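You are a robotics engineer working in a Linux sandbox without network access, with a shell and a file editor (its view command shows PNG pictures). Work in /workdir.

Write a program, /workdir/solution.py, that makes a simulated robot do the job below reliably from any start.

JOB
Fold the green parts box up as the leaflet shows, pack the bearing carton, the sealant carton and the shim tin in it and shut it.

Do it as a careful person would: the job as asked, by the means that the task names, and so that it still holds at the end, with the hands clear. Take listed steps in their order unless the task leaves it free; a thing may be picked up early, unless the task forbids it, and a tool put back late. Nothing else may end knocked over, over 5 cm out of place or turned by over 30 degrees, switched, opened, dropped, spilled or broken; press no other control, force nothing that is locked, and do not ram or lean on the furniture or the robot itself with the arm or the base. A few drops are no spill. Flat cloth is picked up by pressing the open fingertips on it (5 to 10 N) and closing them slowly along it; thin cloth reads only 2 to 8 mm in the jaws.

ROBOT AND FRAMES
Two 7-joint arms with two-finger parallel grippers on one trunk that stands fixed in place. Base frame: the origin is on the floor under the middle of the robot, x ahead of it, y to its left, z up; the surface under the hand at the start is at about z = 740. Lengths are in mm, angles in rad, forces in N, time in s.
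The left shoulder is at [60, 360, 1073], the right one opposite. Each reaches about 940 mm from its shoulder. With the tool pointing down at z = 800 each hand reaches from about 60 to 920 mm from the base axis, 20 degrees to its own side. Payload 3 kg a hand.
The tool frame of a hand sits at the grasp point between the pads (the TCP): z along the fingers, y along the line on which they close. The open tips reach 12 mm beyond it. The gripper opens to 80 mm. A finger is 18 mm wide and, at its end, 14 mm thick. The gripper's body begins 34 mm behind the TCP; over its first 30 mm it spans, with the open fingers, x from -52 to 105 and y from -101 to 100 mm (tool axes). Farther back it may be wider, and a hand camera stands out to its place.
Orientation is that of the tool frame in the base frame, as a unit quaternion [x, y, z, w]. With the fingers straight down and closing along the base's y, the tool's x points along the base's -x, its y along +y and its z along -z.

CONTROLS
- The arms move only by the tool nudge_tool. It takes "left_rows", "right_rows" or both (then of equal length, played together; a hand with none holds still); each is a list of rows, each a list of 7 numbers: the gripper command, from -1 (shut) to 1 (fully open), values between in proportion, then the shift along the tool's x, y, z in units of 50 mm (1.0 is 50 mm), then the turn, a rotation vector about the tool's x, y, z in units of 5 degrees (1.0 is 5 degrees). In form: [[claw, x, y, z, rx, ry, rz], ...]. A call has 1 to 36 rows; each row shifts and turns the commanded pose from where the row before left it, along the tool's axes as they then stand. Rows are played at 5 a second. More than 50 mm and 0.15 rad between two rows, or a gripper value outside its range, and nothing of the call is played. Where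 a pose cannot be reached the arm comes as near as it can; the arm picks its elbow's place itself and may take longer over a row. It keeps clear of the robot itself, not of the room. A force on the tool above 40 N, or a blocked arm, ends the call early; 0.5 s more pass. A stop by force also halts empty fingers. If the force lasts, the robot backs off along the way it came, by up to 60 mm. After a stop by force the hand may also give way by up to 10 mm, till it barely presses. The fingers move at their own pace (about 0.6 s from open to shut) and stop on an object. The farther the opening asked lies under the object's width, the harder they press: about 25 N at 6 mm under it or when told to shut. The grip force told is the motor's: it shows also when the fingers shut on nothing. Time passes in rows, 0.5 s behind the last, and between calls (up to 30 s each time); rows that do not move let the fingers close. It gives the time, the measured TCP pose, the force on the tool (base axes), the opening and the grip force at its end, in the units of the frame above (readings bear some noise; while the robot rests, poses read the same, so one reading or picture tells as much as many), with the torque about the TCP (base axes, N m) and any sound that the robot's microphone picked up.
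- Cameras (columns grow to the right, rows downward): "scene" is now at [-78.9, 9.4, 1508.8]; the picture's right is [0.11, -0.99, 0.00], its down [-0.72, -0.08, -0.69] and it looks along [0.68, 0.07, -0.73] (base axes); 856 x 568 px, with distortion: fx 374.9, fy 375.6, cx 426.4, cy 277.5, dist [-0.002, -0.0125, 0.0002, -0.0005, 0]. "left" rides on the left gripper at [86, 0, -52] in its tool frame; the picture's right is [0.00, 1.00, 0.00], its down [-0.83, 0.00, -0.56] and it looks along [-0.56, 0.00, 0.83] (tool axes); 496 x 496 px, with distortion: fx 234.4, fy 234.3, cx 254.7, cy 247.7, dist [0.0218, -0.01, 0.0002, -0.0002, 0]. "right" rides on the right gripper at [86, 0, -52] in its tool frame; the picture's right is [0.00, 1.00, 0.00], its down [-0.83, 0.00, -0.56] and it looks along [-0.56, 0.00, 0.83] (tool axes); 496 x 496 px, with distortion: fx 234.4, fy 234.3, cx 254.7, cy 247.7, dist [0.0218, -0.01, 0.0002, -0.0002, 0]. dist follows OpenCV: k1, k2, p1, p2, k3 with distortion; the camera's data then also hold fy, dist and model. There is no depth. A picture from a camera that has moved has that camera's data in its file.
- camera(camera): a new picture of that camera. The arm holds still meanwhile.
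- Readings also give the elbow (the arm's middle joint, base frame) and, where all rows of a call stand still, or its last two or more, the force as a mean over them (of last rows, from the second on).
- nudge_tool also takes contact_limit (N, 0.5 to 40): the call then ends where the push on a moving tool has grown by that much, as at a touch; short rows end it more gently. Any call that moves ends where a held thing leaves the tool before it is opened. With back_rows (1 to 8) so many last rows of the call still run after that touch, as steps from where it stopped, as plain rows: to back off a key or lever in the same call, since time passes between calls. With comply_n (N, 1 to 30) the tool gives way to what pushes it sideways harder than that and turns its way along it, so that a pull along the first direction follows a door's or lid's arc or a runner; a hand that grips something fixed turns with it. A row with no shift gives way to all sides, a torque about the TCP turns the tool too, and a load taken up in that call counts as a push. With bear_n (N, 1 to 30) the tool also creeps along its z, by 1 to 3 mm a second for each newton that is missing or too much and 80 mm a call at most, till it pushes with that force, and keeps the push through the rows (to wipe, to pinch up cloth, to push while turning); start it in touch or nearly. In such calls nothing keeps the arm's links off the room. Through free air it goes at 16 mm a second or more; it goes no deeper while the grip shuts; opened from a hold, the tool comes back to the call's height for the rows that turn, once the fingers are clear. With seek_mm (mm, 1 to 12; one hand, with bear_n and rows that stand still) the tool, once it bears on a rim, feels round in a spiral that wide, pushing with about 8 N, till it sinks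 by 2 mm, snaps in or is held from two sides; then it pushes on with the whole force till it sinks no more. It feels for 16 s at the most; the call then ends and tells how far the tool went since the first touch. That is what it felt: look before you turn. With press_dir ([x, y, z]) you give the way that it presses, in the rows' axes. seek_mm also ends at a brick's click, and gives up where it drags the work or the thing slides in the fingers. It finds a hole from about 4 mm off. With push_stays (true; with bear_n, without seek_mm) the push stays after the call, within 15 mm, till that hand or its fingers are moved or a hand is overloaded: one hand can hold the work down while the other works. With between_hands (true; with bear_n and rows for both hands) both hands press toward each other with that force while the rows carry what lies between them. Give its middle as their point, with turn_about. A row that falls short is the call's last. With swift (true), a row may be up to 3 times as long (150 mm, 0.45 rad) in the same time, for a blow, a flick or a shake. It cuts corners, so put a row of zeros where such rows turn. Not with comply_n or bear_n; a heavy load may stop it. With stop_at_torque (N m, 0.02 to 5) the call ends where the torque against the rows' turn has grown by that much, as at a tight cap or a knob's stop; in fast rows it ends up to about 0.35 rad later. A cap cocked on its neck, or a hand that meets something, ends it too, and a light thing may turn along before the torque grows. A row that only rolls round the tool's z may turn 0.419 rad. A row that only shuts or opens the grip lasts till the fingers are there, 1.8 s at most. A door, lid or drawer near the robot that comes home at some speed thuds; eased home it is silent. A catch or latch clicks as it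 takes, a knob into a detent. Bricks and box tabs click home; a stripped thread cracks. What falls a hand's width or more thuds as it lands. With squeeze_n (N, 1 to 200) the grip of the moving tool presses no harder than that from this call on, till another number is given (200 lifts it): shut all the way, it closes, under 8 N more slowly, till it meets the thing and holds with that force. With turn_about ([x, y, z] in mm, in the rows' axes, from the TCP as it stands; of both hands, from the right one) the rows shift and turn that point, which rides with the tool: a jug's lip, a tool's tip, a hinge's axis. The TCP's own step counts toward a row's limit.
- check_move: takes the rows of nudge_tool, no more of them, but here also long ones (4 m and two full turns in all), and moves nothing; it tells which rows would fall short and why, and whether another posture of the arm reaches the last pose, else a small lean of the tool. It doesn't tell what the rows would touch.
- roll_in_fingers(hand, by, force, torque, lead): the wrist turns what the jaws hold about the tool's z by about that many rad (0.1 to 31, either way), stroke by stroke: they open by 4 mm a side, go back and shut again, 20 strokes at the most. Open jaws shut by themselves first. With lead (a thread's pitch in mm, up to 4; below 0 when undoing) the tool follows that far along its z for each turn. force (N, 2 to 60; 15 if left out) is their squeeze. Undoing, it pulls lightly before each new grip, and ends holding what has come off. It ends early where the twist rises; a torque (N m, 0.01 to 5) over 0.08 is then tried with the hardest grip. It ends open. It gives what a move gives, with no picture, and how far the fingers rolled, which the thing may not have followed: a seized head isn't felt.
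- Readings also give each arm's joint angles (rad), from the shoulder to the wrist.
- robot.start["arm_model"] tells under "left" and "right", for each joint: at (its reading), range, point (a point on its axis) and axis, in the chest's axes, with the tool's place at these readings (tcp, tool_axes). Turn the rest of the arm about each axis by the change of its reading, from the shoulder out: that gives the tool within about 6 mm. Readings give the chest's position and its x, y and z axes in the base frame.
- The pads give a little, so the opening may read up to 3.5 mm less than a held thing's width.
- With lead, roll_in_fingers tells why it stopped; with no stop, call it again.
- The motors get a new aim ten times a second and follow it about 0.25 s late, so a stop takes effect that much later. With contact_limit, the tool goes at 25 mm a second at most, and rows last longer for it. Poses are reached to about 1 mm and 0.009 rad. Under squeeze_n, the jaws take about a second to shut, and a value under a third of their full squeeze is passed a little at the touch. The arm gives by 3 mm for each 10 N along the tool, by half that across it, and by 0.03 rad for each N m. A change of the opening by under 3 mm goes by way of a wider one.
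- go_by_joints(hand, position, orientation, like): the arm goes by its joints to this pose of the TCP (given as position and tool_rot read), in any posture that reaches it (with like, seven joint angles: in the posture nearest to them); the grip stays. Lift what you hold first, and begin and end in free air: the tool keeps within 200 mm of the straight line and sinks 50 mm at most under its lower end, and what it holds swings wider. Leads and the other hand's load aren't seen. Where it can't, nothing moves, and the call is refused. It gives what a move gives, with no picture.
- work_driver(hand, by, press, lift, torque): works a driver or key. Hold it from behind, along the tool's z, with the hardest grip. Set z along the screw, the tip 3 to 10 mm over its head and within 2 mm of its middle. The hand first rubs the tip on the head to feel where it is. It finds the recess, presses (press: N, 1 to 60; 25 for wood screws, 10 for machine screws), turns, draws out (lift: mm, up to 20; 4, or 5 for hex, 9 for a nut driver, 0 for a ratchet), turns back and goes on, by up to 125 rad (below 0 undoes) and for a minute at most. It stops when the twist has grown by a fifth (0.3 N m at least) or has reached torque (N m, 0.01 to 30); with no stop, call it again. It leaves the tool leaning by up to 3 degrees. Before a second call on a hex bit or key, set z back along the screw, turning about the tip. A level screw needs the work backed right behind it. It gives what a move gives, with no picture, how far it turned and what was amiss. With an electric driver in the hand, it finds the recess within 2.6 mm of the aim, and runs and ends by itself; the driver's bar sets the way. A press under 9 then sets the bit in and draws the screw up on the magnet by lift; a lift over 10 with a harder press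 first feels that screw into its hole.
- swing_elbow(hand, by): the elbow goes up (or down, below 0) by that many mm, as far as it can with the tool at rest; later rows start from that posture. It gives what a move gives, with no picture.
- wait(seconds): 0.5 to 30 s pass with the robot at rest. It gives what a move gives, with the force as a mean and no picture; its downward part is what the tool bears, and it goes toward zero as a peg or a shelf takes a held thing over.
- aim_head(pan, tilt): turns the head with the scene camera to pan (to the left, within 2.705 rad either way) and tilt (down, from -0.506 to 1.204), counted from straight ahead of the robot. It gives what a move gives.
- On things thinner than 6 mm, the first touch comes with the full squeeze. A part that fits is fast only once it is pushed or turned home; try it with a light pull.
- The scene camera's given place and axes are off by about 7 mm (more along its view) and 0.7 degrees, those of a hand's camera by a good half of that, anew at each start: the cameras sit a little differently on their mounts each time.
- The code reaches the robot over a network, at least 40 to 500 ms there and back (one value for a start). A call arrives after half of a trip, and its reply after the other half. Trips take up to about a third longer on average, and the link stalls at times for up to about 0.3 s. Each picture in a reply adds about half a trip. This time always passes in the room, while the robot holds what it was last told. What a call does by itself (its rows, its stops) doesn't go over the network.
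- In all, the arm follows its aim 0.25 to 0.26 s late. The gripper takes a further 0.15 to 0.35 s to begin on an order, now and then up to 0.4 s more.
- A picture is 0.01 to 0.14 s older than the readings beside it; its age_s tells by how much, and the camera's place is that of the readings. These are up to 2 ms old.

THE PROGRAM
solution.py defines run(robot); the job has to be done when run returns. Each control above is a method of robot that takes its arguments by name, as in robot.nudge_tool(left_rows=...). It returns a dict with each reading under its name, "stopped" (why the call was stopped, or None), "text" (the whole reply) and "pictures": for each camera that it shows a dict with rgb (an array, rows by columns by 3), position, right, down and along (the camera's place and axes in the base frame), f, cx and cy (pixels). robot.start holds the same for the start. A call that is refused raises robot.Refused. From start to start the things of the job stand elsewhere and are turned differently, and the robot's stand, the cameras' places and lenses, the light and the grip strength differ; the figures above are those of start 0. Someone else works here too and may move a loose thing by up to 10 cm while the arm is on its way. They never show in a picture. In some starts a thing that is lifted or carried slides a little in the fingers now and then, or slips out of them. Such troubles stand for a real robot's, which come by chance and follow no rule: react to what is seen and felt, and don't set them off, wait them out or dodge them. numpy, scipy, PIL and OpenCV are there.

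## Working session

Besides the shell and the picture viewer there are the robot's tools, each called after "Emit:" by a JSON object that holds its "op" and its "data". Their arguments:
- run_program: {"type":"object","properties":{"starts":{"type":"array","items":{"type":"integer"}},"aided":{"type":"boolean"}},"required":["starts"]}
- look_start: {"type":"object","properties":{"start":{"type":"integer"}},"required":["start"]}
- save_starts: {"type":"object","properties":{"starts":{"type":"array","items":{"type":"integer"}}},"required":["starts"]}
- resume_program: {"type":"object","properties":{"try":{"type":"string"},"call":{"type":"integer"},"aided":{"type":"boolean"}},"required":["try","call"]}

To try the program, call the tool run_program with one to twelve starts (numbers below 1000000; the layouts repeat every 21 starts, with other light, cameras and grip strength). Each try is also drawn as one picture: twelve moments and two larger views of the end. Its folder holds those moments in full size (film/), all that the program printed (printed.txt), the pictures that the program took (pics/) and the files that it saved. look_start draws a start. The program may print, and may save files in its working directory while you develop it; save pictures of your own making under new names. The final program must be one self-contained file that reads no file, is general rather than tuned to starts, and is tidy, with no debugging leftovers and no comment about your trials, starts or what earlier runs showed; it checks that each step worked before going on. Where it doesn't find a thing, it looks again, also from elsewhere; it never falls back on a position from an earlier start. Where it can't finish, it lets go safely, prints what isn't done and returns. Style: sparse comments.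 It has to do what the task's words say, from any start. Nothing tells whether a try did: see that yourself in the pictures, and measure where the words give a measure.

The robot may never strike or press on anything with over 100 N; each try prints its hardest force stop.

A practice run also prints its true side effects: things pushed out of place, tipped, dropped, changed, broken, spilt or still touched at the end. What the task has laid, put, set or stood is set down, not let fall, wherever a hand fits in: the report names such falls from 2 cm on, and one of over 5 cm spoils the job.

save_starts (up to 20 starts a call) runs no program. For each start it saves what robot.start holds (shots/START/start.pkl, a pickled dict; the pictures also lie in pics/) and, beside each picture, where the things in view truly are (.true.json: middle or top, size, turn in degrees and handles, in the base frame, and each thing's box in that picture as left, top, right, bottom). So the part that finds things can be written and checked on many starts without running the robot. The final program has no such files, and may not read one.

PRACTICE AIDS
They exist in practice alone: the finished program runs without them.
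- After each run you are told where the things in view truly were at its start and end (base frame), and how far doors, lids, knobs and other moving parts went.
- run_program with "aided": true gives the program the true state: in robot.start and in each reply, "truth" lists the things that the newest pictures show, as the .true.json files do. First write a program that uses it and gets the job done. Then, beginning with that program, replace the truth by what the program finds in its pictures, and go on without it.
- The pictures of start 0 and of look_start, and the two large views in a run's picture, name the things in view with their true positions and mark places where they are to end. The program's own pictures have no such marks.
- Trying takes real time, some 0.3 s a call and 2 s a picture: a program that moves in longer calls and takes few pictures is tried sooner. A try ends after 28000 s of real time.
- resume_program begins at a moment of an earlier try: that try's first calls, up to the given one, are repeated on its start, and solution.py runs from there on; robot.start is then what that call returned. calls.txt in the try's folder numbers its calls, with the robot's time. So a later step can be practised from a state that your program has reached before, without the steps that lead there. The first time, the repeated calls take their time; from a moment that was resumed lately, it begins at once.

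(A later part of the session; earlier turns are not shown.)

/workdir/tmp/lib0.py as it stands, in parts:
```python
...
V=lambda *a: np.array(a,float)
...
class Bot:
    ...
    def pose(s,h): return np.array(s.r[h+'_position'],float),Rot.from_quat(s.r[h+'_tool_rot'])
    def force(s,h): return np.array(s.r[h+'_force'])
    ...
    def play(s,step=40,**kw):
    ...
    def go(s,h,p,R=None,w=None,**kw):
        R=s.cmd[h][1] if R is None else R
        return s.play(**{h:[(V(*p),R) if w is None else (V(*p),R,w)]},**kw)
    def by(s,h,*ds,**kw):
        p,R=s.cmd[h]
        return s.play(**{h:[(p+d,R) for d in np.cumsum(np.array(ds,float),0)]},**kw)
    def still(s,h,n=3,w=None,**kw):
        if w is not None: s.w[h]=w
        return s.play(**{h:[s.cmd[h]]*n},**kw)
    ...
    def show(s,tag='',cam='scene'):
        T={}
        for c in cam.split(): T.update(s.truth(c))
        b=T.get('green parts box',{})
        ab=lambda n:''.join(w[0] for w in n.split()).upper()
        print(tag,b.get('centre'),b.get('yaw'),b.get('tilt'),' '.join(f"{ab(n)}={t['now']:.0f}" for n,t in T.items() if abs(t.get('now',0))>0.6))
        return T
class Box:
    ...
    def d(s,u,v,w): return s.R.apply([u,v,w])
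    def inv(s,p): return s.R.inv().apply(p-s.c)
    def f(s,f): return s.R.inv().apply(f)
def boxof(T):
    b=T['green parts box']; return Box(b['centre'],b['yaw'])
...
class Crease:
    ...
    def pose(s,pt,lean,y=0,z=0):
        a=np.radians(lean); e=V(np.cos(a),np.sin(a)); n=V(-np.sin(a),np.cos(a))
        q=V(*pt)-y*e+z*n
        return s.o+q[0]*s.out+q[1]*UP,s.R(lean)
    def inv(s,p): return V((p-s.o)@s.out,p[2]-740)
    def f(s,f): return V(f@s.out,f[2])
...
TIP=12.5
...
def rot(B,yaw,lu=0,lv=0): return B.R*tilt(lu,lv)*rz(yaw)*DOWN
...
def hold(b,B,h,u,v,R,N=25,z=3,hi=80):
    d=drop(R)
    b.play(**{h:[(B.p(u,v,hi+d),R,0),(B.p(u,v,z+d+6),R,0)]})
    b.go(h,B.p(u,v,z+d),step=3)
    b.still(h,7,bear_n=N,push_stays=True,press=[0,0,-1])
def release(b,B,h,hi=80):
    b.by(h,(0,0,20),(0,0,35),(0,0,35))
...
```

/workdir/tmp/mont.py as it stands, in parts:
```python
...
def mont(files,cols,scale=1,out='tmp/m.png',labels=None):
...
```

```bash
cd /workdir; ls; echo ------; cat tmp/lib0.py; echo ------; cat tmp/e.py
```

```text
pics
runs
shots
solution.py
start0
tmp
------
import numpy as np, cv2, re
from scipy.spatial.transform import Rotation as Rot
np.set_printoptions(precision=1,suppress=True,linewidth=200)
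DOWN=Rot.from_quat([0,1,0,0])
def rx(a): return Rot.from_euler('x',a,degrees=True)
def ry(a): return Rot.from_euler('y',a,degrees=True)
def rz(a): return Rot.from_euler('z',a,degrees=True)
V=lambda *a: np.array(a,float)
HANDS=('left','right')
class Bot:
    def __init__(s,robot):
        s.robot=robot; s.r=robot.start
        s.w={h:float(np.clip(s.r[h+'_grip_width'],0,80)) for h in HANDS}
        s.cmd={h:s.pose(h) for h in HANDS}; s.n={h:1 for h in HANDS}
    def pose(s,h): return np.array(s.r[h+'_position'],float),Rot.from_quat(s.r[h+'_tool_rot'])
    def force(s,h): return np.array(s.r[h+'_force'])
    def take(s,r):
        s.r=r
        known=('stops so far','t:','left_','right_','chest','head','left joints','right joints')
        for l in r['text'].split('\n'):
            if not l.startswith(known) and 'as much as was asked' not in l: print('  !',l[:200])
        return r
    def play(s,step=40,**kw):
        paths={h:kw.pop(h) for h in HANDS if h in kw}
        cur={h:s.cmd[h] for h in paths}; rows={h:[] for h in paths}; way={h:[cur[h]] for h in paths}
        for k in range(len(next(iter(paths.values())))):
            n=1
            for h in paths:
                p,R=paths[h][k][:2]
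                n=max(n,int(np.ceil(np.linalg.norm(p-cur[h][0])/step-1e-6)),int(np.ceil((cur[h][1].inv()*R).magnitude()/0.14)))
            for h in paths:
                p,R=paths[h][k][:2]; p0,R0=cur[h]
                if len(paths[h][k])>2: s.w[h]=paths[h][k][2]
                rv=(R0.inv()*R).as_rotvec()
                for i in range(n):
                    Ri=R0*Rot.from_rotvec(rv*i/n)
                    rows[h].append([float(x) for x in (s.w[h]/40-1,*(Ri.inv().apply((p-p0)/n)/50),*(rv/n/np.radians(5)))])
                    way[h].append((p0+(p-p0)*(i+1)/n,R0*Rot.from_rotvec(rv*(i+1)/n)))
                cur[h]=(p,R)
        N=len(next(iter(rows.values())))
        if 'press' in kw:
            kw['press_dir']=[float(x) for x in s.cmd[next(iter(paths))][1].inv().apply(kw.pop('press'))]
        for i in range(0,N,36):
            r=s.take(s.robot.nudge_tool(**{h+'_rows':rows[h][i:i+36] for h in rows},**kw))
            odd=r['stopped'] or 'out of reach' in r['text']
            for h in paths:
                s.cmd[h]=way[h][min(i+36,N)]
                if odd and 'as much as was asked' not in r['text']: s.cmd[h]=s.pose(h); s.n[h]=0
                elif odd or 'bear_n' in kw or 'comply_n' in kw: s.cmd[h]=(s.pose(h)[0],s.cmd[h][1]); s.n[h]=0
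                elif s.pose(h)[0][2]>815 and np.linalg.norm(s.force(h))<2 and s.n[h]<6:
                    s.n[h]+=1; s.cmd[h]=(s.cmd[h][0]+(s.pose(h)[0]-s.cmd[h][0])/s.n[h],s.cmd[h][1])
            if odd: break
        return r
    def go(s,h,p,R=None,w=None,**kw):
        R=s.cmd[h][1] if R is None else R
        return s.play(**{h:[(V(*p),R) if w is None else (V(*p),R,w)]},**kw)
    def by(s,h,*ds,**kw):
        p,R=s.cmd[h]
        return s.play(**{h:[(p+d,R) for d in np.cumsum(np.array(ds,float),0)]},**kw)
    def still(s,h,n=3,w=None,**kw):
        if w is not None: s.w[h]=w
        return s.play(**{h:[s.cmd[h]]*n},**kw)
    def truth(s,cam='scene'):
        t=s.robot.camera(camera=cam).get('truth',[])
        return {x['name'].replace('green parts box ',''):x for x in t}
    def show(s,tag='',cam='scene'):
        T={}
        for c in cam.split(): T.update(s.truth(c))
        b=T.get('green parts box',{})
        ab=lambda n:''.join(w[0] for w in n.split()).upper()
        print(tag,b.get('centre'),b.get('yaw'),b.get('tilt'),' '.join(f"{ab(n)}={t['now']:.0f}" for n,t in T.items() if abs(t.get('now',0))>0.6))
        return T
class Box:
    def __init__(s,c,yaw): s.c=V(c[0],c[1],740); s.yaw=yaw; s.R=rz(yaw)
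    def p(s,u,v,w): return s.c+s.R.apply([u,v,w])
    def d(s,u,v,w): return s.R.apply([u,v,w])
    def inv(s,p): return s.R.inv().apply(p-s.c)
    def f(s,f): return s.R.inv().apply(f)
def boxof(T):
    b=T['green parts box']; return Box(b['centre'],b['yaw'])
UP=V(0,0,1)
class Crease:
    """2D frame: s outward from the hinge, z above the table; cam = +1/-1 picks the camera's side."""
    def __init__(s,o,out,cam):
        s.o=V(o[0],o[1],740); s.out=out; s.ax=np.cross(out,UP)*cam
    def R(s,lean):
        a=np.radians(lean); n=-np.sin(a)*s.out+np.cos(a)*UP
        return Rot.from_matrix(np.c_[s.ax,np.cross(-n,s.ax),-n])
    def pose(s,pt,lean,y=0,z=0):
        a=np.radians(lean); e=V(np.cos(a),np.sin(a)); n=V(-np.sin(a),np.cos(a))
        q=V(*pt)-y*e+z*n
        return s.o+q[0]*s.out+q[1]*UP,s.R(lean)
    def inv(s,p): return V((p-s.o)@s.out,p[2]-740)
    def f(s,f): return V(f@s.out,f[2])
def press(b,h,N,d=V(0,0,-1),k=2.8):
    for i in range(6):
        f=-b.force(h)@d
        if abs(f-N)<1.5: break
        b.by(h,d*np.clip((N-f)/k,-5,5),(0,0,0),(0,0,0))
TIP=12.5
def tilt(lu,lv): 
    a=np.hypot(lu,lv)
    return Rot.from_rotvec(V(-lv,lu,0)*np.pi/180)
def rot(B,yaw,lu=0,lv=0): return B.R*tilt(lu,lv)*rz(yaw)*DOWN
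def drop(R,w=0): return max(-R.apply([x,y,TIP])[2] for x in(-9,9) for y in(-w/2-14,w/2+14))
def hold(b,B,h,u,v,R,N=25,z=3,hi=80):
    d=drop(R)
    b.play(**{h:[(B.p(u,v,hi+d),R,0),(B.p(u,v,z+d+6),R,0)]})
    b.go(h,B.p(u,v,z+d),step=3)
    b.still(h,7,bear_n=N,push_stays=True,press=[0,0,-1])
def release(b,B,h,hi=80):
    b.by(h,(0,0,20),(0,0,35),(0,0,35))
def tip_path(L,th):
    t=np.radians(th)
    if th<=90:
        d=np.interp(th,[28,50,80],[0,4,8]); 
        return V(L*np.cos(t)+1.5*np.sin(t),1.5+L*np.sin(t)-1.5*np.cos(t)-d)
    r=L-8
    return V(r*np.cos(t)+1.5*np.sin(t),1.5+r*np.sin(t)-1.5*np.cos(t))
def fold(b,B,h,o,out,R,L,top,half=9,log=None,F=11):
    o=B.p(*o,0); out=B.d(*out,0)
    P=lambda s,z: o+out*(s+half)+V(0,0,z+TIP)
    b.play(**{h:[(P(L+9,70),R,0),(P(L+9,6),R,0)]}); b.go(h,P(L+7,0),step=4)
    b.by(h,-out*14,step=2,contact_limit=4)
    e=(b.pose(h)[0]-o)@out-half-L; z0=b.pose(h)[0][2]-740-TIP
    d=2.5
    for i in range(4):
        b.play(**{h:[(P(L+e-d,-0.4),R)]*3}); f=b.force(h)@out
        if f>F-1: break
        d+=min(2.5,(F-f)/2.5)
    e1=(b.pose(h)[0]-o)@out-half-L; d-=e-e1; e=e1
    print(' edge %.1f z %.1f d %.1f'%(e,z0,d),B.f(b.force(h)))
    def at(th):
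        s,z=tip_path(L,th); return (P(s+e-np.interp(th,[35,70,120],[d,1.2,0]),z),R)
    t0=0
    for t1 in top:
        b.play(**{h:[at(t) for t in np.linspace(t0,t1,int(abs(t1-t0)/7)+2)[1:]]}); t0=t1
        if log: b.show('  %d %s'%(t1,B.f(b.force(h))),log)
    back=max(t0-65,40)
    b.play(**{h:[at(t) for t in np.linspace(t0,back,6)[1:]]})
    b.by(h,out*12); p=b.cmd[h][0]; b.go(h,(p[0],p[1],740+90+TIP))
------
def run(robot):
    b=Bot(robot); B=boxof(b.show())
    b.play(left=[(B.p(130,90,160),rot(B,-90),0),(B.p(150,60,110),rot(B,-180),0)],right=[(B.p(-55,-200,140),rot(B,0),0),(B.p(-55,-50,100),rot(B,0,0,-15),0)])
    hold(b,B,'right',-55,-50,rot(B,0,0,-15))
    fold(b,B,'left',(91.5,55),(1,0),rot(B,-180),53,[50,90,130,155],log='scene left')
    release(b,B,'right'); B=boxof(b.show('far','scene left'))
    b.go('right',B.p(-155,-50,100),rot(B,0))
    hold(b,B,'left',60,60,rot(B,-180,0,20))
    fold(b,B,'right',(-91.5,-60),(-1,0),rot(B,0),53,[90,145],log='scene right')
    release(b,B,'left'); B=boxof(b.show('near','scene right left'))
```

View /workdir/start0/pics/000_scene.png

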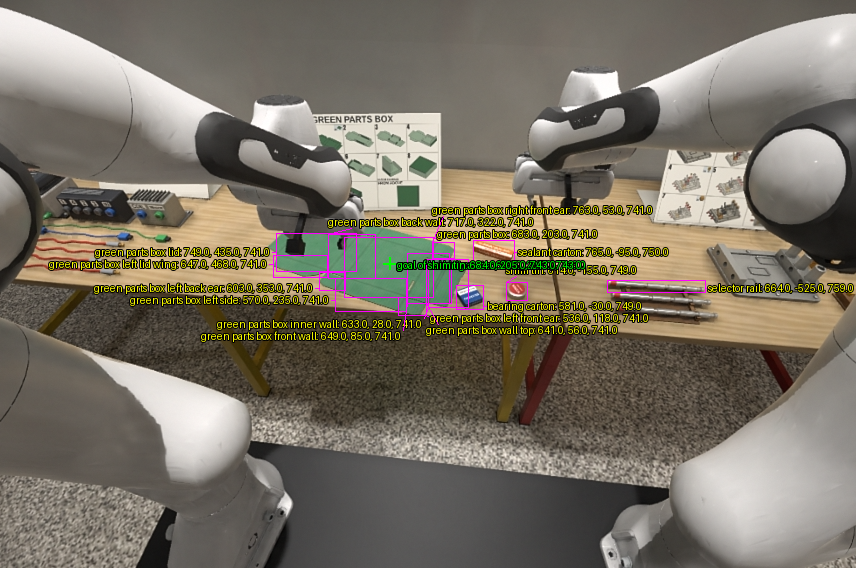

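```bash
cd /workdir; ls pics tmp runs shots/0 shots/0/* | head -80; cat shots/0/pics/*scene*.true.json | head -c 3500
```

```text
shots/0/start.pkl

pics:

runs:
002_start0
003_start10
004_start10
005_start10
006_start10
007_start10
008_start10
009_start10
010_start10
011_start10
012_start10
013_start10

shots/0:
pics
start.pkl

shots/0/pics:
000_left.json
000_left.png
000_left.true.json
000_right.json
000_right.png
000_right.true.json
000_scene.json
000_scene.png
000_scene.true.json

tmp:
a.py
e.py
lib0.py
m.png
m2.png
mont.py
vis.py
{"time_s": 0.0, "things": [{"name": "green parts box", "centre": [683.0, 203.0, 741.0], "size": [183.0, 193.0, 3.0], "yaw": -16.0, "tilt": 0, "foot_top_z": [740.0, 743.0], "box": [344, 237, 433, 297]}, {"name": "bearing carton", "centre": [581.0, -30.0, 749.0], "size": [52.0, 52.0, 19.0], "yaw": 120.0, "tilt": 0, "foot_top_z": [740.0, 759.0], "box": [456, 285, 483, 309]}, {"name": "green parts box inside", "top": [684.0, 205.0, 743.0], "size": [156.0, 156.0], "yaw": -16.0}, {"name": "sealant carton", "centre": [765.0, -95.0, 750.0], "size": [115.0, 32.0, 21.0], "yaw": -109.0, "tilt": 0, "foot_top_z": [740.0, 761.0], "box": [473, 240, 514, 263]}, {"name": "shim tin", "centre": [614.0, -155.0, 749.0], "size": [53.0, 53.0, 19.0], "yaw": 31.0, "tilt": 0, "foot_top_z": [740.0, 759.0], "box": [506, 282, 527, 300]}, {"name": "green parts box left side", "centre": [570.0, 235.0, 741.0], "moves": "turns", "axis": [0.27, 0.96, 0.0], "pivot": [595.0, 228.0, 741.0], "now": 0.0, "shut_open": [90.0, 0.0], "box": [335, 278, 406, 311]}, {"name": "green parts box left back ear", "centre": [603.0, 353.0, 741.0], "handles": [[620.0, 372.0, 741.0]], "moves": "turns", "axis": [0.96, -0.27, 0.0], "pivot": [595.0, 325.0, 741.0], "now": 0.0, "shut_open": [90.0, 0.0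], "box": [319, 272, 345, 290]}, {"name": "green parts box left front ear", "centre": [536.0, 118.0, 741.0], "handles": [[540.0, 93.0, 741.0]], "moves": "turns", "axis": [-0.96, 0.27, 0.0], "pivot": [543.0, 146.0, 741.0], "now": -0.0, "shut_open": [90.0, 0.0], "box": [398, 297, 426, 315]}, {"name": "green parts box inner wall", "centre": [633.0, 28.0, 741.0], "handles": [[628.0, 10.0, 741.0]], "moves": "turns", "axis": [-0.96, 0.27, 0.0], "pivot": [640.0, 53.0, 741.0], "now": -0.0, "shut_open": [90.0, 0.0], "box": [428, 259, 468, 307]}, {"name": "green parts box back wall", "centre": [717.0, 322.0, 741.0], "moves": "turns", "axis": [0.96, -0.27, 0.0], "pivot": [710.0, 296.0, 741.0], "now": -0.0, "shut_open": [90.0, 0.0], "box": [328, 234, 375, 278]}, {"name": "green parts box left lid wing", "centre": [647.0, 468.0, 741.0], "handles": [[635.0, 484.0, 741.0]], "moves": "turns", "axis": [0.27, 0.96, 0.0], "pivot": [666.0, 459.0, 741.0], "now": 0.0, "shut_open": [90.0, 0.0], "box": [273, 255, 327, 277]}, {"name": "green parts box wall top", "centre": [641.0, 56.0, 741.0], "moves": "turns", "axis": [-0.96, 0.27, 0.0], "pivot": [642.0, 59.0, 741.0], "now": -0.0, "shut_open": [90.0, 0.0], "box": [426, 259, 451, 303]}, {"name": "green parts box front wall", "centre": [649.0, 85.0, 741.0], "moves": "turns", "axis": [-0.96, 0.27, 0.0], "pivot": [657.0, 110.0, 741.0], "now": -0.0, "shut_open": [90.0, 0.0], "box": [407, 253, 449, 303]}, {"name": "green parts box right front ear", "centre": [763.0, 53.0, 741.0], "handles": [[753.0, 32.0, 741.0]], "moves": "turns", "axis": [-0.96, 0.27, 0.0], "pivot": [772.0, 81.0, 741.0], "now": -0.0, "shut_open": [90.0, 0.0], "box": [432, 242, 454, 258]}, {"name": "green parts box lid", "centre": [749.0, 435.0, 741.0], "moves": "turns", "axis": [0.96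, -0.27, 0.0], "pivot": [724.0, 347.0, 741.0], "now": 0.0, "shut_open": [90.0, 0.0], "box": [276, 233, 356, 271]}, {"name": "selector rail", "centre": [664.0, -525.0, 759.0], "size": [250.0, 14.0, 14.0], "yaw": -90.0, "tilt": 0, "foot_top_z": [752.0, 766.0], "box": [607, 280, 705, 292]}]}
```

```bash
cd /workdir; python3 -c "
from PIL import Image
import glob
im=Image.open('shots/0/pics/000_scene.png').crop((260,100,460,220)).resize((1200,720),Image.LANCZOS); im.save('tmp/m.png')
"; ls runs/011_start10 runs/011_start10/pics runs/002_start0/pics; cat runs/011_start10/printed.txt | tail -30
```

```text
runs/002_start0/pics:
000_left.json
000_left.png
000_right.json
000_right.png
000_scene.json
000_scene.png
003_left.json
003_left.png
006_left.json
006_left.png
008_left.json
008_left.png
010_left.json
010_left.png
013_left.json
013_left.png
015_left.json
015_left.png
017_left.json
017_left.png
020_left.json
020_left.png
022_left.json
022_left.png
023_scene.json
023_scene.png

runs/011_start10:
calls.txt
film
film.png
pics
printed.txt
solution.py

runs/011_start10/pics:
000_left.json
000_left.png
000_right.json
000_right.png
000_scene.json
000_scene.png
001_scene.json
001_scene.png
013_left.json
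013_left.png
016_left.json
016_left.png
018_left.json
018_left.png
020_left.json
020_left.png
023_left.json
023_left.png
025_left.json
025_left.png
027_left.json
027_left.png
 [645.0, 199.0, 741.0] -2.0 0 
touch [-26.1 -40.4  17.1] [-25.  -40.   17.5] [-0.2 -1.2  2.4] [-0.2 -1.2  2.4] 
hold [-24.8 -39.6  16.9] [-24.8 -39.6  16.9] [-7.8 -6.  25.7] [-7.8 -6.  25.7] 
table [160.5   9.3  13. ] [160.   10.   12.6] [0.3 0.6 0.6] [-7.4 -6.9 25.6] 
edge [155.1  10.6  12.3] [155.1  10.6  12.3] [1.2 0.7 0.1] [-6.8 -7.2 25.6] S
bear [155.   10.7  12.6] [152.6  10.6  12. ] [9.  0.4 0.4] [-7.4 -6.3 26.5] 
4 [154.8  10.9  15.6] [152.5  10.6  15.7] [ 7.2  0.4 -0.9] [-8.1 -5.7 25.7] 
    [647.0, 200.0, 741.0] -2.0 0 RS=4
8 [154.4  11.1  19.6] [152.1  10.6  19.4] [ 8.3 -0.8 -1.8] [-7.  -5.8 26.1] 
    [647.0, 200.0, 741.0] -2.0 0 RS=8
14 [153.3  11.5  24.4] [151.   10.6  24.8] [10.8  1.1 -2.1] [-7.4 -6.4 26.1] 
    [647.0, 200.0, 741.0] -2.0 0 RS=13
22 [151.1  11.9  31.8] [148.8  10.6  31.9] [11.1  1.5 -2. ] [-8.  -5.6 26.3] 
    [647.0, 201.0, 741.0] -2.0 0 RS=22
35 [145.   11.8  43.5] [143.   10.6  42.4] [9.2 0.9 1.3] [-7.8 -6.  26.2] 
    [647.0, 201.0, 741.0] -2.0 0 RS=36
50 [135.9  11.6  53.8] [133.7  10.6  52.6] [6.6 1.8 1.7] [-7.5 -5.6 26. ] 
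    [646.0, 201.0, 741.0] -2.0 0 RS=48
rel [647.0, 201.0, 741.0] -2.0 0 RS=21
hold [-24.9 -38.9  16.8] [-24.8 -39.6  16.9] [-7.1 -5.2 25.1] [-7.1 -5.2 25.1] 
```

View /workdir/tmp/m.png

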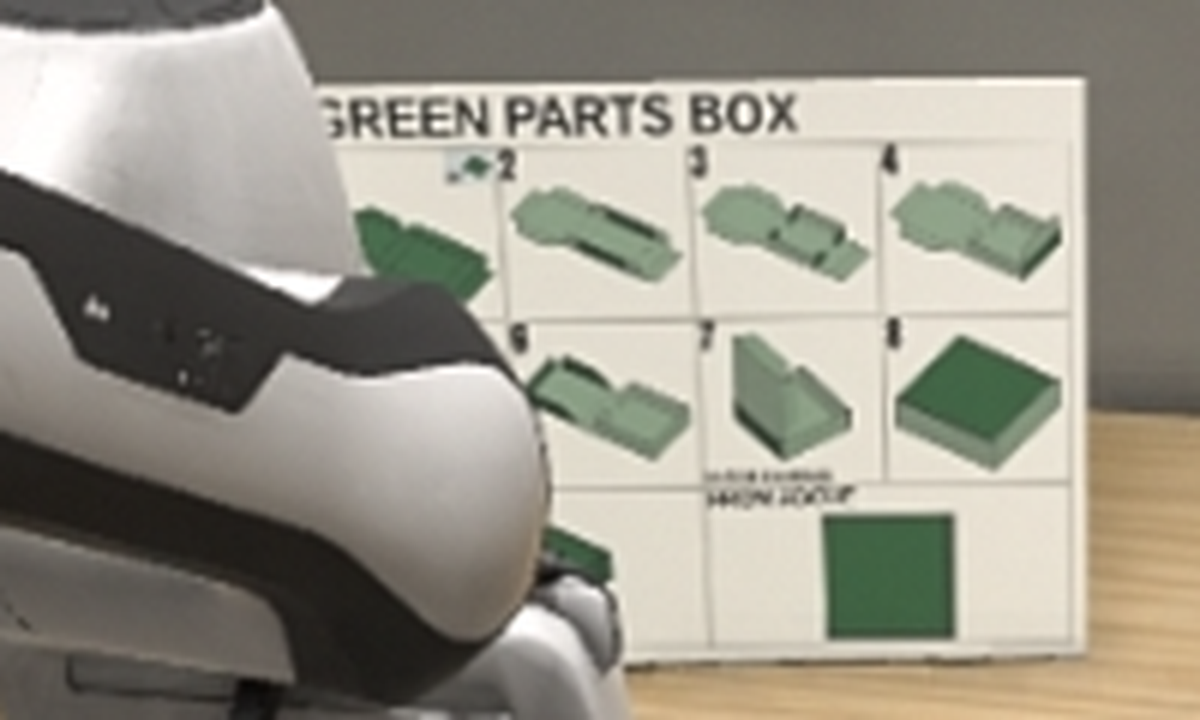

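```bash
cd /workdir; python3 -c "
import sys; sys.path.insert(0,'tmp')
from mont import mont
import glob
mont(sorted(glob.glob('runs/002_start0/pics/0*_left.png'))[1:],3,1.0,'tmp/m.png')
"; cat tmp/mont.py tmp/vis.py
```

```text
import cv2,numpy as np,sys
def mont(files,cols,scale=1,out='tmp/m.png',labels=None):
    ims=[cv2.imread(f) if isinstance(f,str) else f for f in files]
    ims=[cv2.resize(i,None,fx=scale,fy=scale,interpolation=cv2.INTER_AREA if scale<1 else cv2.INTER_CUBIC) for i in ims]
    h=max(i.shape[0] for i in ims);w=max(i.shape[1] for i in ims)
    rows=(len(ims)+cols-1)//cols
    M=np.zeros((rows*h,cols*w,3),np.uint8)
    for k,i in enumerate(ims):
        M[k//cols*h:k//cols*h+i.shape[0],k%cols*w:k%cols*w+i.shape[1]]=i
        cv2.putText(M,str(labels[k] if labels else k),(k%cols*w+3,k//cols*h+16),0,0.55,(0,0,255),2)
    cv2.imwrite(out,M)
import cv2,json,numpy as np
def load(p):
    c=json.load(open(p+'.json')); c['rgb']=cv2.imread(p+'.png')[...,::-1].copy(); return c
def proj(c,P):
    d=P-np.array(c['position']); z=d@c['along']; x=d@c['right']/z; y=d@c['down']/z
    k1,k2,p1,p2,_=c['dist']; r=x*x+y*y; s=1+k1*r+k2*r*r
    return (c['f']*(x*s+2*p1*x*y+p2*(r+2*x*x))+c['cx']).astype(np.float32),(c['fy']*(y*s+p1*(r+2*y*y)+2*p2*x*y)+c['cy']).astype(np.float32)
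```

View /workdir/tmp/m.png

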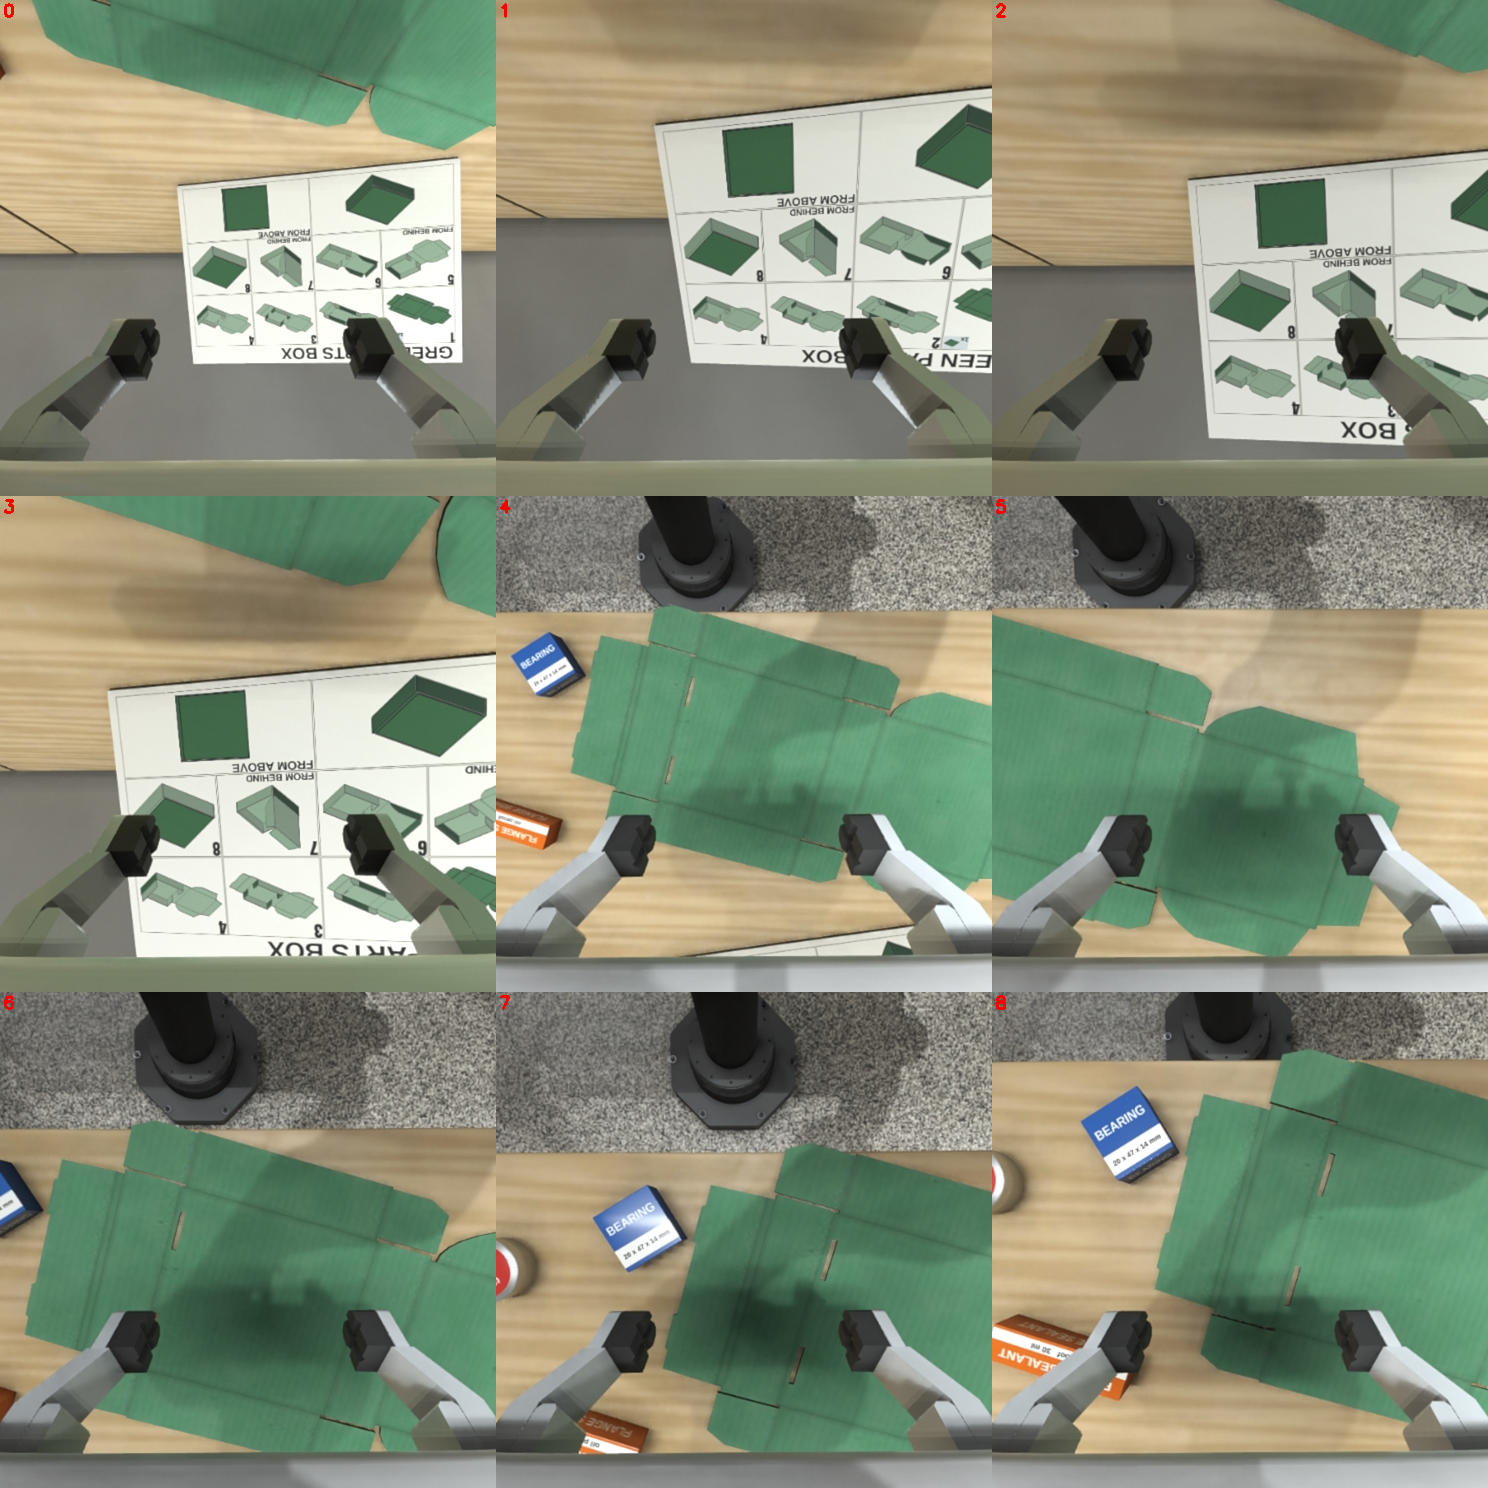

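```bash
cd /workdir
cat > tmp/e.py <<'E'
def lift(b,B,h,o,out,R,L,rise,th0=0,F=9,half=9):
    o=B.p(*o,0); out=B.d(*out,0)
    P=lambda s,z: o+out*(s+half)+V(0,0,z+TIP)
    b.play(**{h:[(P(L+9,max(b.cmd[h][0][2]-752.5,6)),R,0),(P(L+8,6),R,0)]}); b.go(h,P(L+6,0),step=3)
    b.by(h,-out*14,step=2,contact_limit=3)
    b.still(h,5,bear_n=F,press=-out)
    p=b.pose(h)[0]
    print('  edge',B.inv(p),B.f(b.force(h)))
    z0=L*np.sin(np.radians(th0)); s=lambda z:np.sqrt(L*L-z*z)
    b.play(**{h:[(p+V(0,0,z)+out*(s(z0+z)-s(z0)),R) for z in np.arange(1.5,rise+0.1,1.5)]},bear_n=F,press=-out)
    b.show('  up %s %s'%(B.inv(b.pose(h)[0]),B.f(b.force(h))),h)
    b.by(h,out*(L-s(z0+rise)+8),step=5)
    b.show('  rest',h)
def over(b,B,h,o,out,R,L,th0,top,half=9,log=None):
    o=B.p(*o,0); out=B.d(*out,0)
    P=lambda s,z: o+out*(s+half)+V(0,0,z+TIP)
    r=L-10
    def at(th):
        t=np.radians(th); return (P(r*np.cos(t)+1.5*np.sin(t),1.5+r*np.sin(t)-1.5*np.cos(t)),R)
    z=L*np.sin(np.radians(th0))
    b.play(**{h:[(P(L+8,max(b.cmd[h][0][2]-752.5,6)),R,0),(P(L+6,z-12),R,0),(P(L*np.cos(np.radians(th0)),z-12),R,0)]})
    t0=th0+10
    def arc(th):
        if th>=70: return at(th)
        t=np.radians(th); return (P(L*np.cos(t),L*np.sin(t)-12),R)
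    for t1 in top:
        b.play(**{h:[arc(t) for t in np.linspace(t0,t1,int(abs(t1-t0)/7)+2)[1:]]}); t0=t1
        if log: b.show('  %d %s'%(t1,B.f(b.force(h))),log)
    b.play(**{h:[at(t) for t in np.linspace(t0,75,8)[1:]]})
    b.by(h,out*12); p=b.cmd[h][0]; b.go(h,(p[0],p[1],740+90+TIP))
def run(robot):
    b=Bot(robot); B=boxof(b.show())
    b.play(left=[(B.p(130,90,160),rot(B,-90),0),(B.p(160,5,70),rot(B,-180),0)],right=[(B.p(-55,-200,140),rot(B,0),0),(B.p(-55,-50,100),rot(B,0,0,-15),0)])
    hold(b,B,'right',-55,-45,rot(B,0,0,-15))
    R=rot(B,-180)
    lift(b,B,'left',(91.5,0),(1,0),R,53,15)
    lift(b,B,'left',(91.5,0),(1,0),R,53,33,5)
    over(b,B,'left',(91.5,55),(1,0),R,53,22,[50,90,130,155],log='left')
    b.show('far','scene left')
    release(b,B,'right'); B=boxof(b.show('far','scene left'))
E
cat tmp/lib0.py tmp/e.py > solution.py
```

```text
(no output)
```

Emit:
{"op": "run_program", "data": {"starts": [10], "aided": true}}

```text
start 10: the program ran to its end; ended at 58 s after 38 calls; force stops 0; side effects: none; picture: runs/014_start10/film.png
truly, at the start (base frame, mm): green parts box middle [645.0, 199.0, 741.0], turned -2.0 degrees; bearing carton middle [709.0, -209.0, 749.0], turned -118.0 degrees; green parts box inside top [645.0, 200.0, 743.0], turned -2.0 degrees; sealant carton middle [870.0, -15.0, 750.0], turned 166.0 degrees; shim tin middle [820.0, -253.0, 749.0], turned -165.0 degrees; green parts box left side middle [527.0, 203.0, 741.0], turned to -0.0 degrees (shut 90.0, open 0.0); green parts box left back ear middle [532.0, 325.0, 741.0], turned to 0.0 degrees (shut 90.0, open 0.0); green parts box left front ear middle [523.0, 81.0, 741.0], turned to -0.0 degrees (shut 90.0, open 0.0); green parts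 box back wall middle [650.0, 322.0, 741.0], turned to -0.0 degrees (shut 90.0, open 0.0); green parts box front wall middle [641.0, 76.0, 741.0], turned to -0.0 degrees (shut 90.0, open 0.0); green parts box left lid wing middle [546.0, 447.0, 741.0], turned to 0.0 degrees (shut 90.0, open 0.0); green parts box wall top middle [640.0, 46.0, 741.0], turned to -0.0 degrees (shut 90.0, open 0.0); green parts box inner wall middle [639.0, 16.0, 741.0], turned to -0.0 degrees (shut 90.0, open 0.0); green parts box lid middle [654.0, 440.0, 741.0], turned to 0.0 degrees (shut 90.0, open 0.0); green parts box right side middle [763.0, 195.0, 741.0], turned to 0.0 degrees (shut 90.0, open 0.0); green parts box right back ear middle [768.0, 317.0, 741.0], turned to 0.0 degrees (shut 90.0, open 0.0)
truly, at the end (base frame, mm): green parts box middle [646.0, 201.0, 741.0], turned -1.0 degrees; bearing carton middle [709.0, -209.0, 749.0], turned -118.0 degrees; green parts box inside top [646.0, 203.0, 743.0], turned -1.0 degrees; sealant carton middle [870.0, -15.0, 750.0], turned 166.0 degrees; shim tin middle [820.0, -253.0, 749.0], turned -165.0 degrees; green parts box right side middle [764.0, 198.0, 742.0], turned to 0.0 degrees (shut 90.0, open 0.0); green parts box right back ear middle [767.0, 321.0, 742.0], turned to 0.0 degrees (shut 90.0, open 0.0); green parts box left side middle [528.0, 204.0, 742.0], turned to 0.1 degrees (shut 90.0, open 0.0); green parts box front wall middle [643.0, 78.0, 742.0], turned to 0.0 degrees (shut 90.0, open 0.0); green parts box left front ear middle [525.0, 82.0, 742.0], turned to 0.0 degrees (shut 90.0, open 0.0); green parts box wall top middle [642.0, 48.0, 742.0], turned to -0.0 degrees (shut 90.0, open 0.0); green parts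 box back wall middle [649.0, 324.0, 741.0], turned to 0.0 degrees (shut 90.0, open 0.0); green parts box inner wall middle [642.0, 19.0, 742.0], turned to -0.0 degrees (shut 90.0, open 0.0); green parts box right front ear middle [761.0, 76.0, 742.0], turned to 0.0 degrees (shut 90.0, open 0.0); green parts box left back ear middle [531.0, 327.0, 742.0], turned to 0.0 degrees (shut 90.0, open 0.0); green parts box right lid wing middle [760.0, 443.0, 741.0], turned to -0.0 degrees (shut 90.0, open 0.0)
truly, parts that move: green parts box left side turns from 90 (shut) to 0 (open) degrees: -0 at the start, -0 to 0.1 on the way, 0.1 at the end; green parts box left back ear turns from 90 (shut) to 0 (open) degrees: 0 at the start, 0 to 0 on the way, 0 at the end; green parts box left front ear turns from 90 (shut) to 0 (open) degrees: -0 at the start, -0 to -0 on the way, 0 at the end; green parts box back wall turns from 90 (shut) to 0 (open) degrees: -0 at the start, -0 to -0 on the way, 0 at the end; green parts box front wall turns from 90 (shut) to 0 (open) degrees: -0 at the start, -0 to -0 on the way, 0 at the end; green parts box left lid wing turns from 90 (shut) to 0 (open) degrees: 0 at the start, 0 to 0 on the way, 0 at the end; green parts box wall top turns from 90 (shut) to 0 (open) degrees: -0 at the start, -0 to -0 on the way, -0 at the end; green parts box inner wall turns from 90 (shut) to 0 (open) degrees: -0 at the start, -0 to -0 on the way, -0 at the end
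 [645.0, 199.0, 741.0] -2.0 0 
  edge [154.6   0.5  12.5] [9.2 0.8 0.1]
  up [151.3   0.9  26.1] [0.4 0.3 0.1] [646.0, 200.0, 741.0] -2.0 0 
  rest [646.0, 200.0, 741.0] -2.0 0 
  edge [154.2   0.3  14.5] [ 6.9  0.3 -0.2]
  ! the left forearm leant on something, up to 23 N
  ! stopped in row 22 (right hand): the arm was blocked (hand on something outside); the commanded pose is now the measured one
  up [117.    2.5  44.4] [-0.2  0.1 -0.3] [646.0, 201.0, 741.0] -1.0 0 
  ! the left forearm leant on something, up to 7 N
  rest [646.0, 201.0, 741.0] -1.0 0 
  50 [0.2 1.  0.3] [646.0, 201.0, 741.0] -1.0 0 
  90 [ 0.7  0.5 -0.2] [646.0, 201.0, 741.0] -1.0 0 
  130 [ 0.1 -0.1  0.2] [646.0, 201.0, 741.0] -1.0 0 
  155 [0.8 0.  0.8] [646.0, 201.0, 741.0] -1.0 0 
far [646.0, 201.0, 741.0] -1.0 0 
far [646.0, 201.0, 741.0] -1.0 0
```

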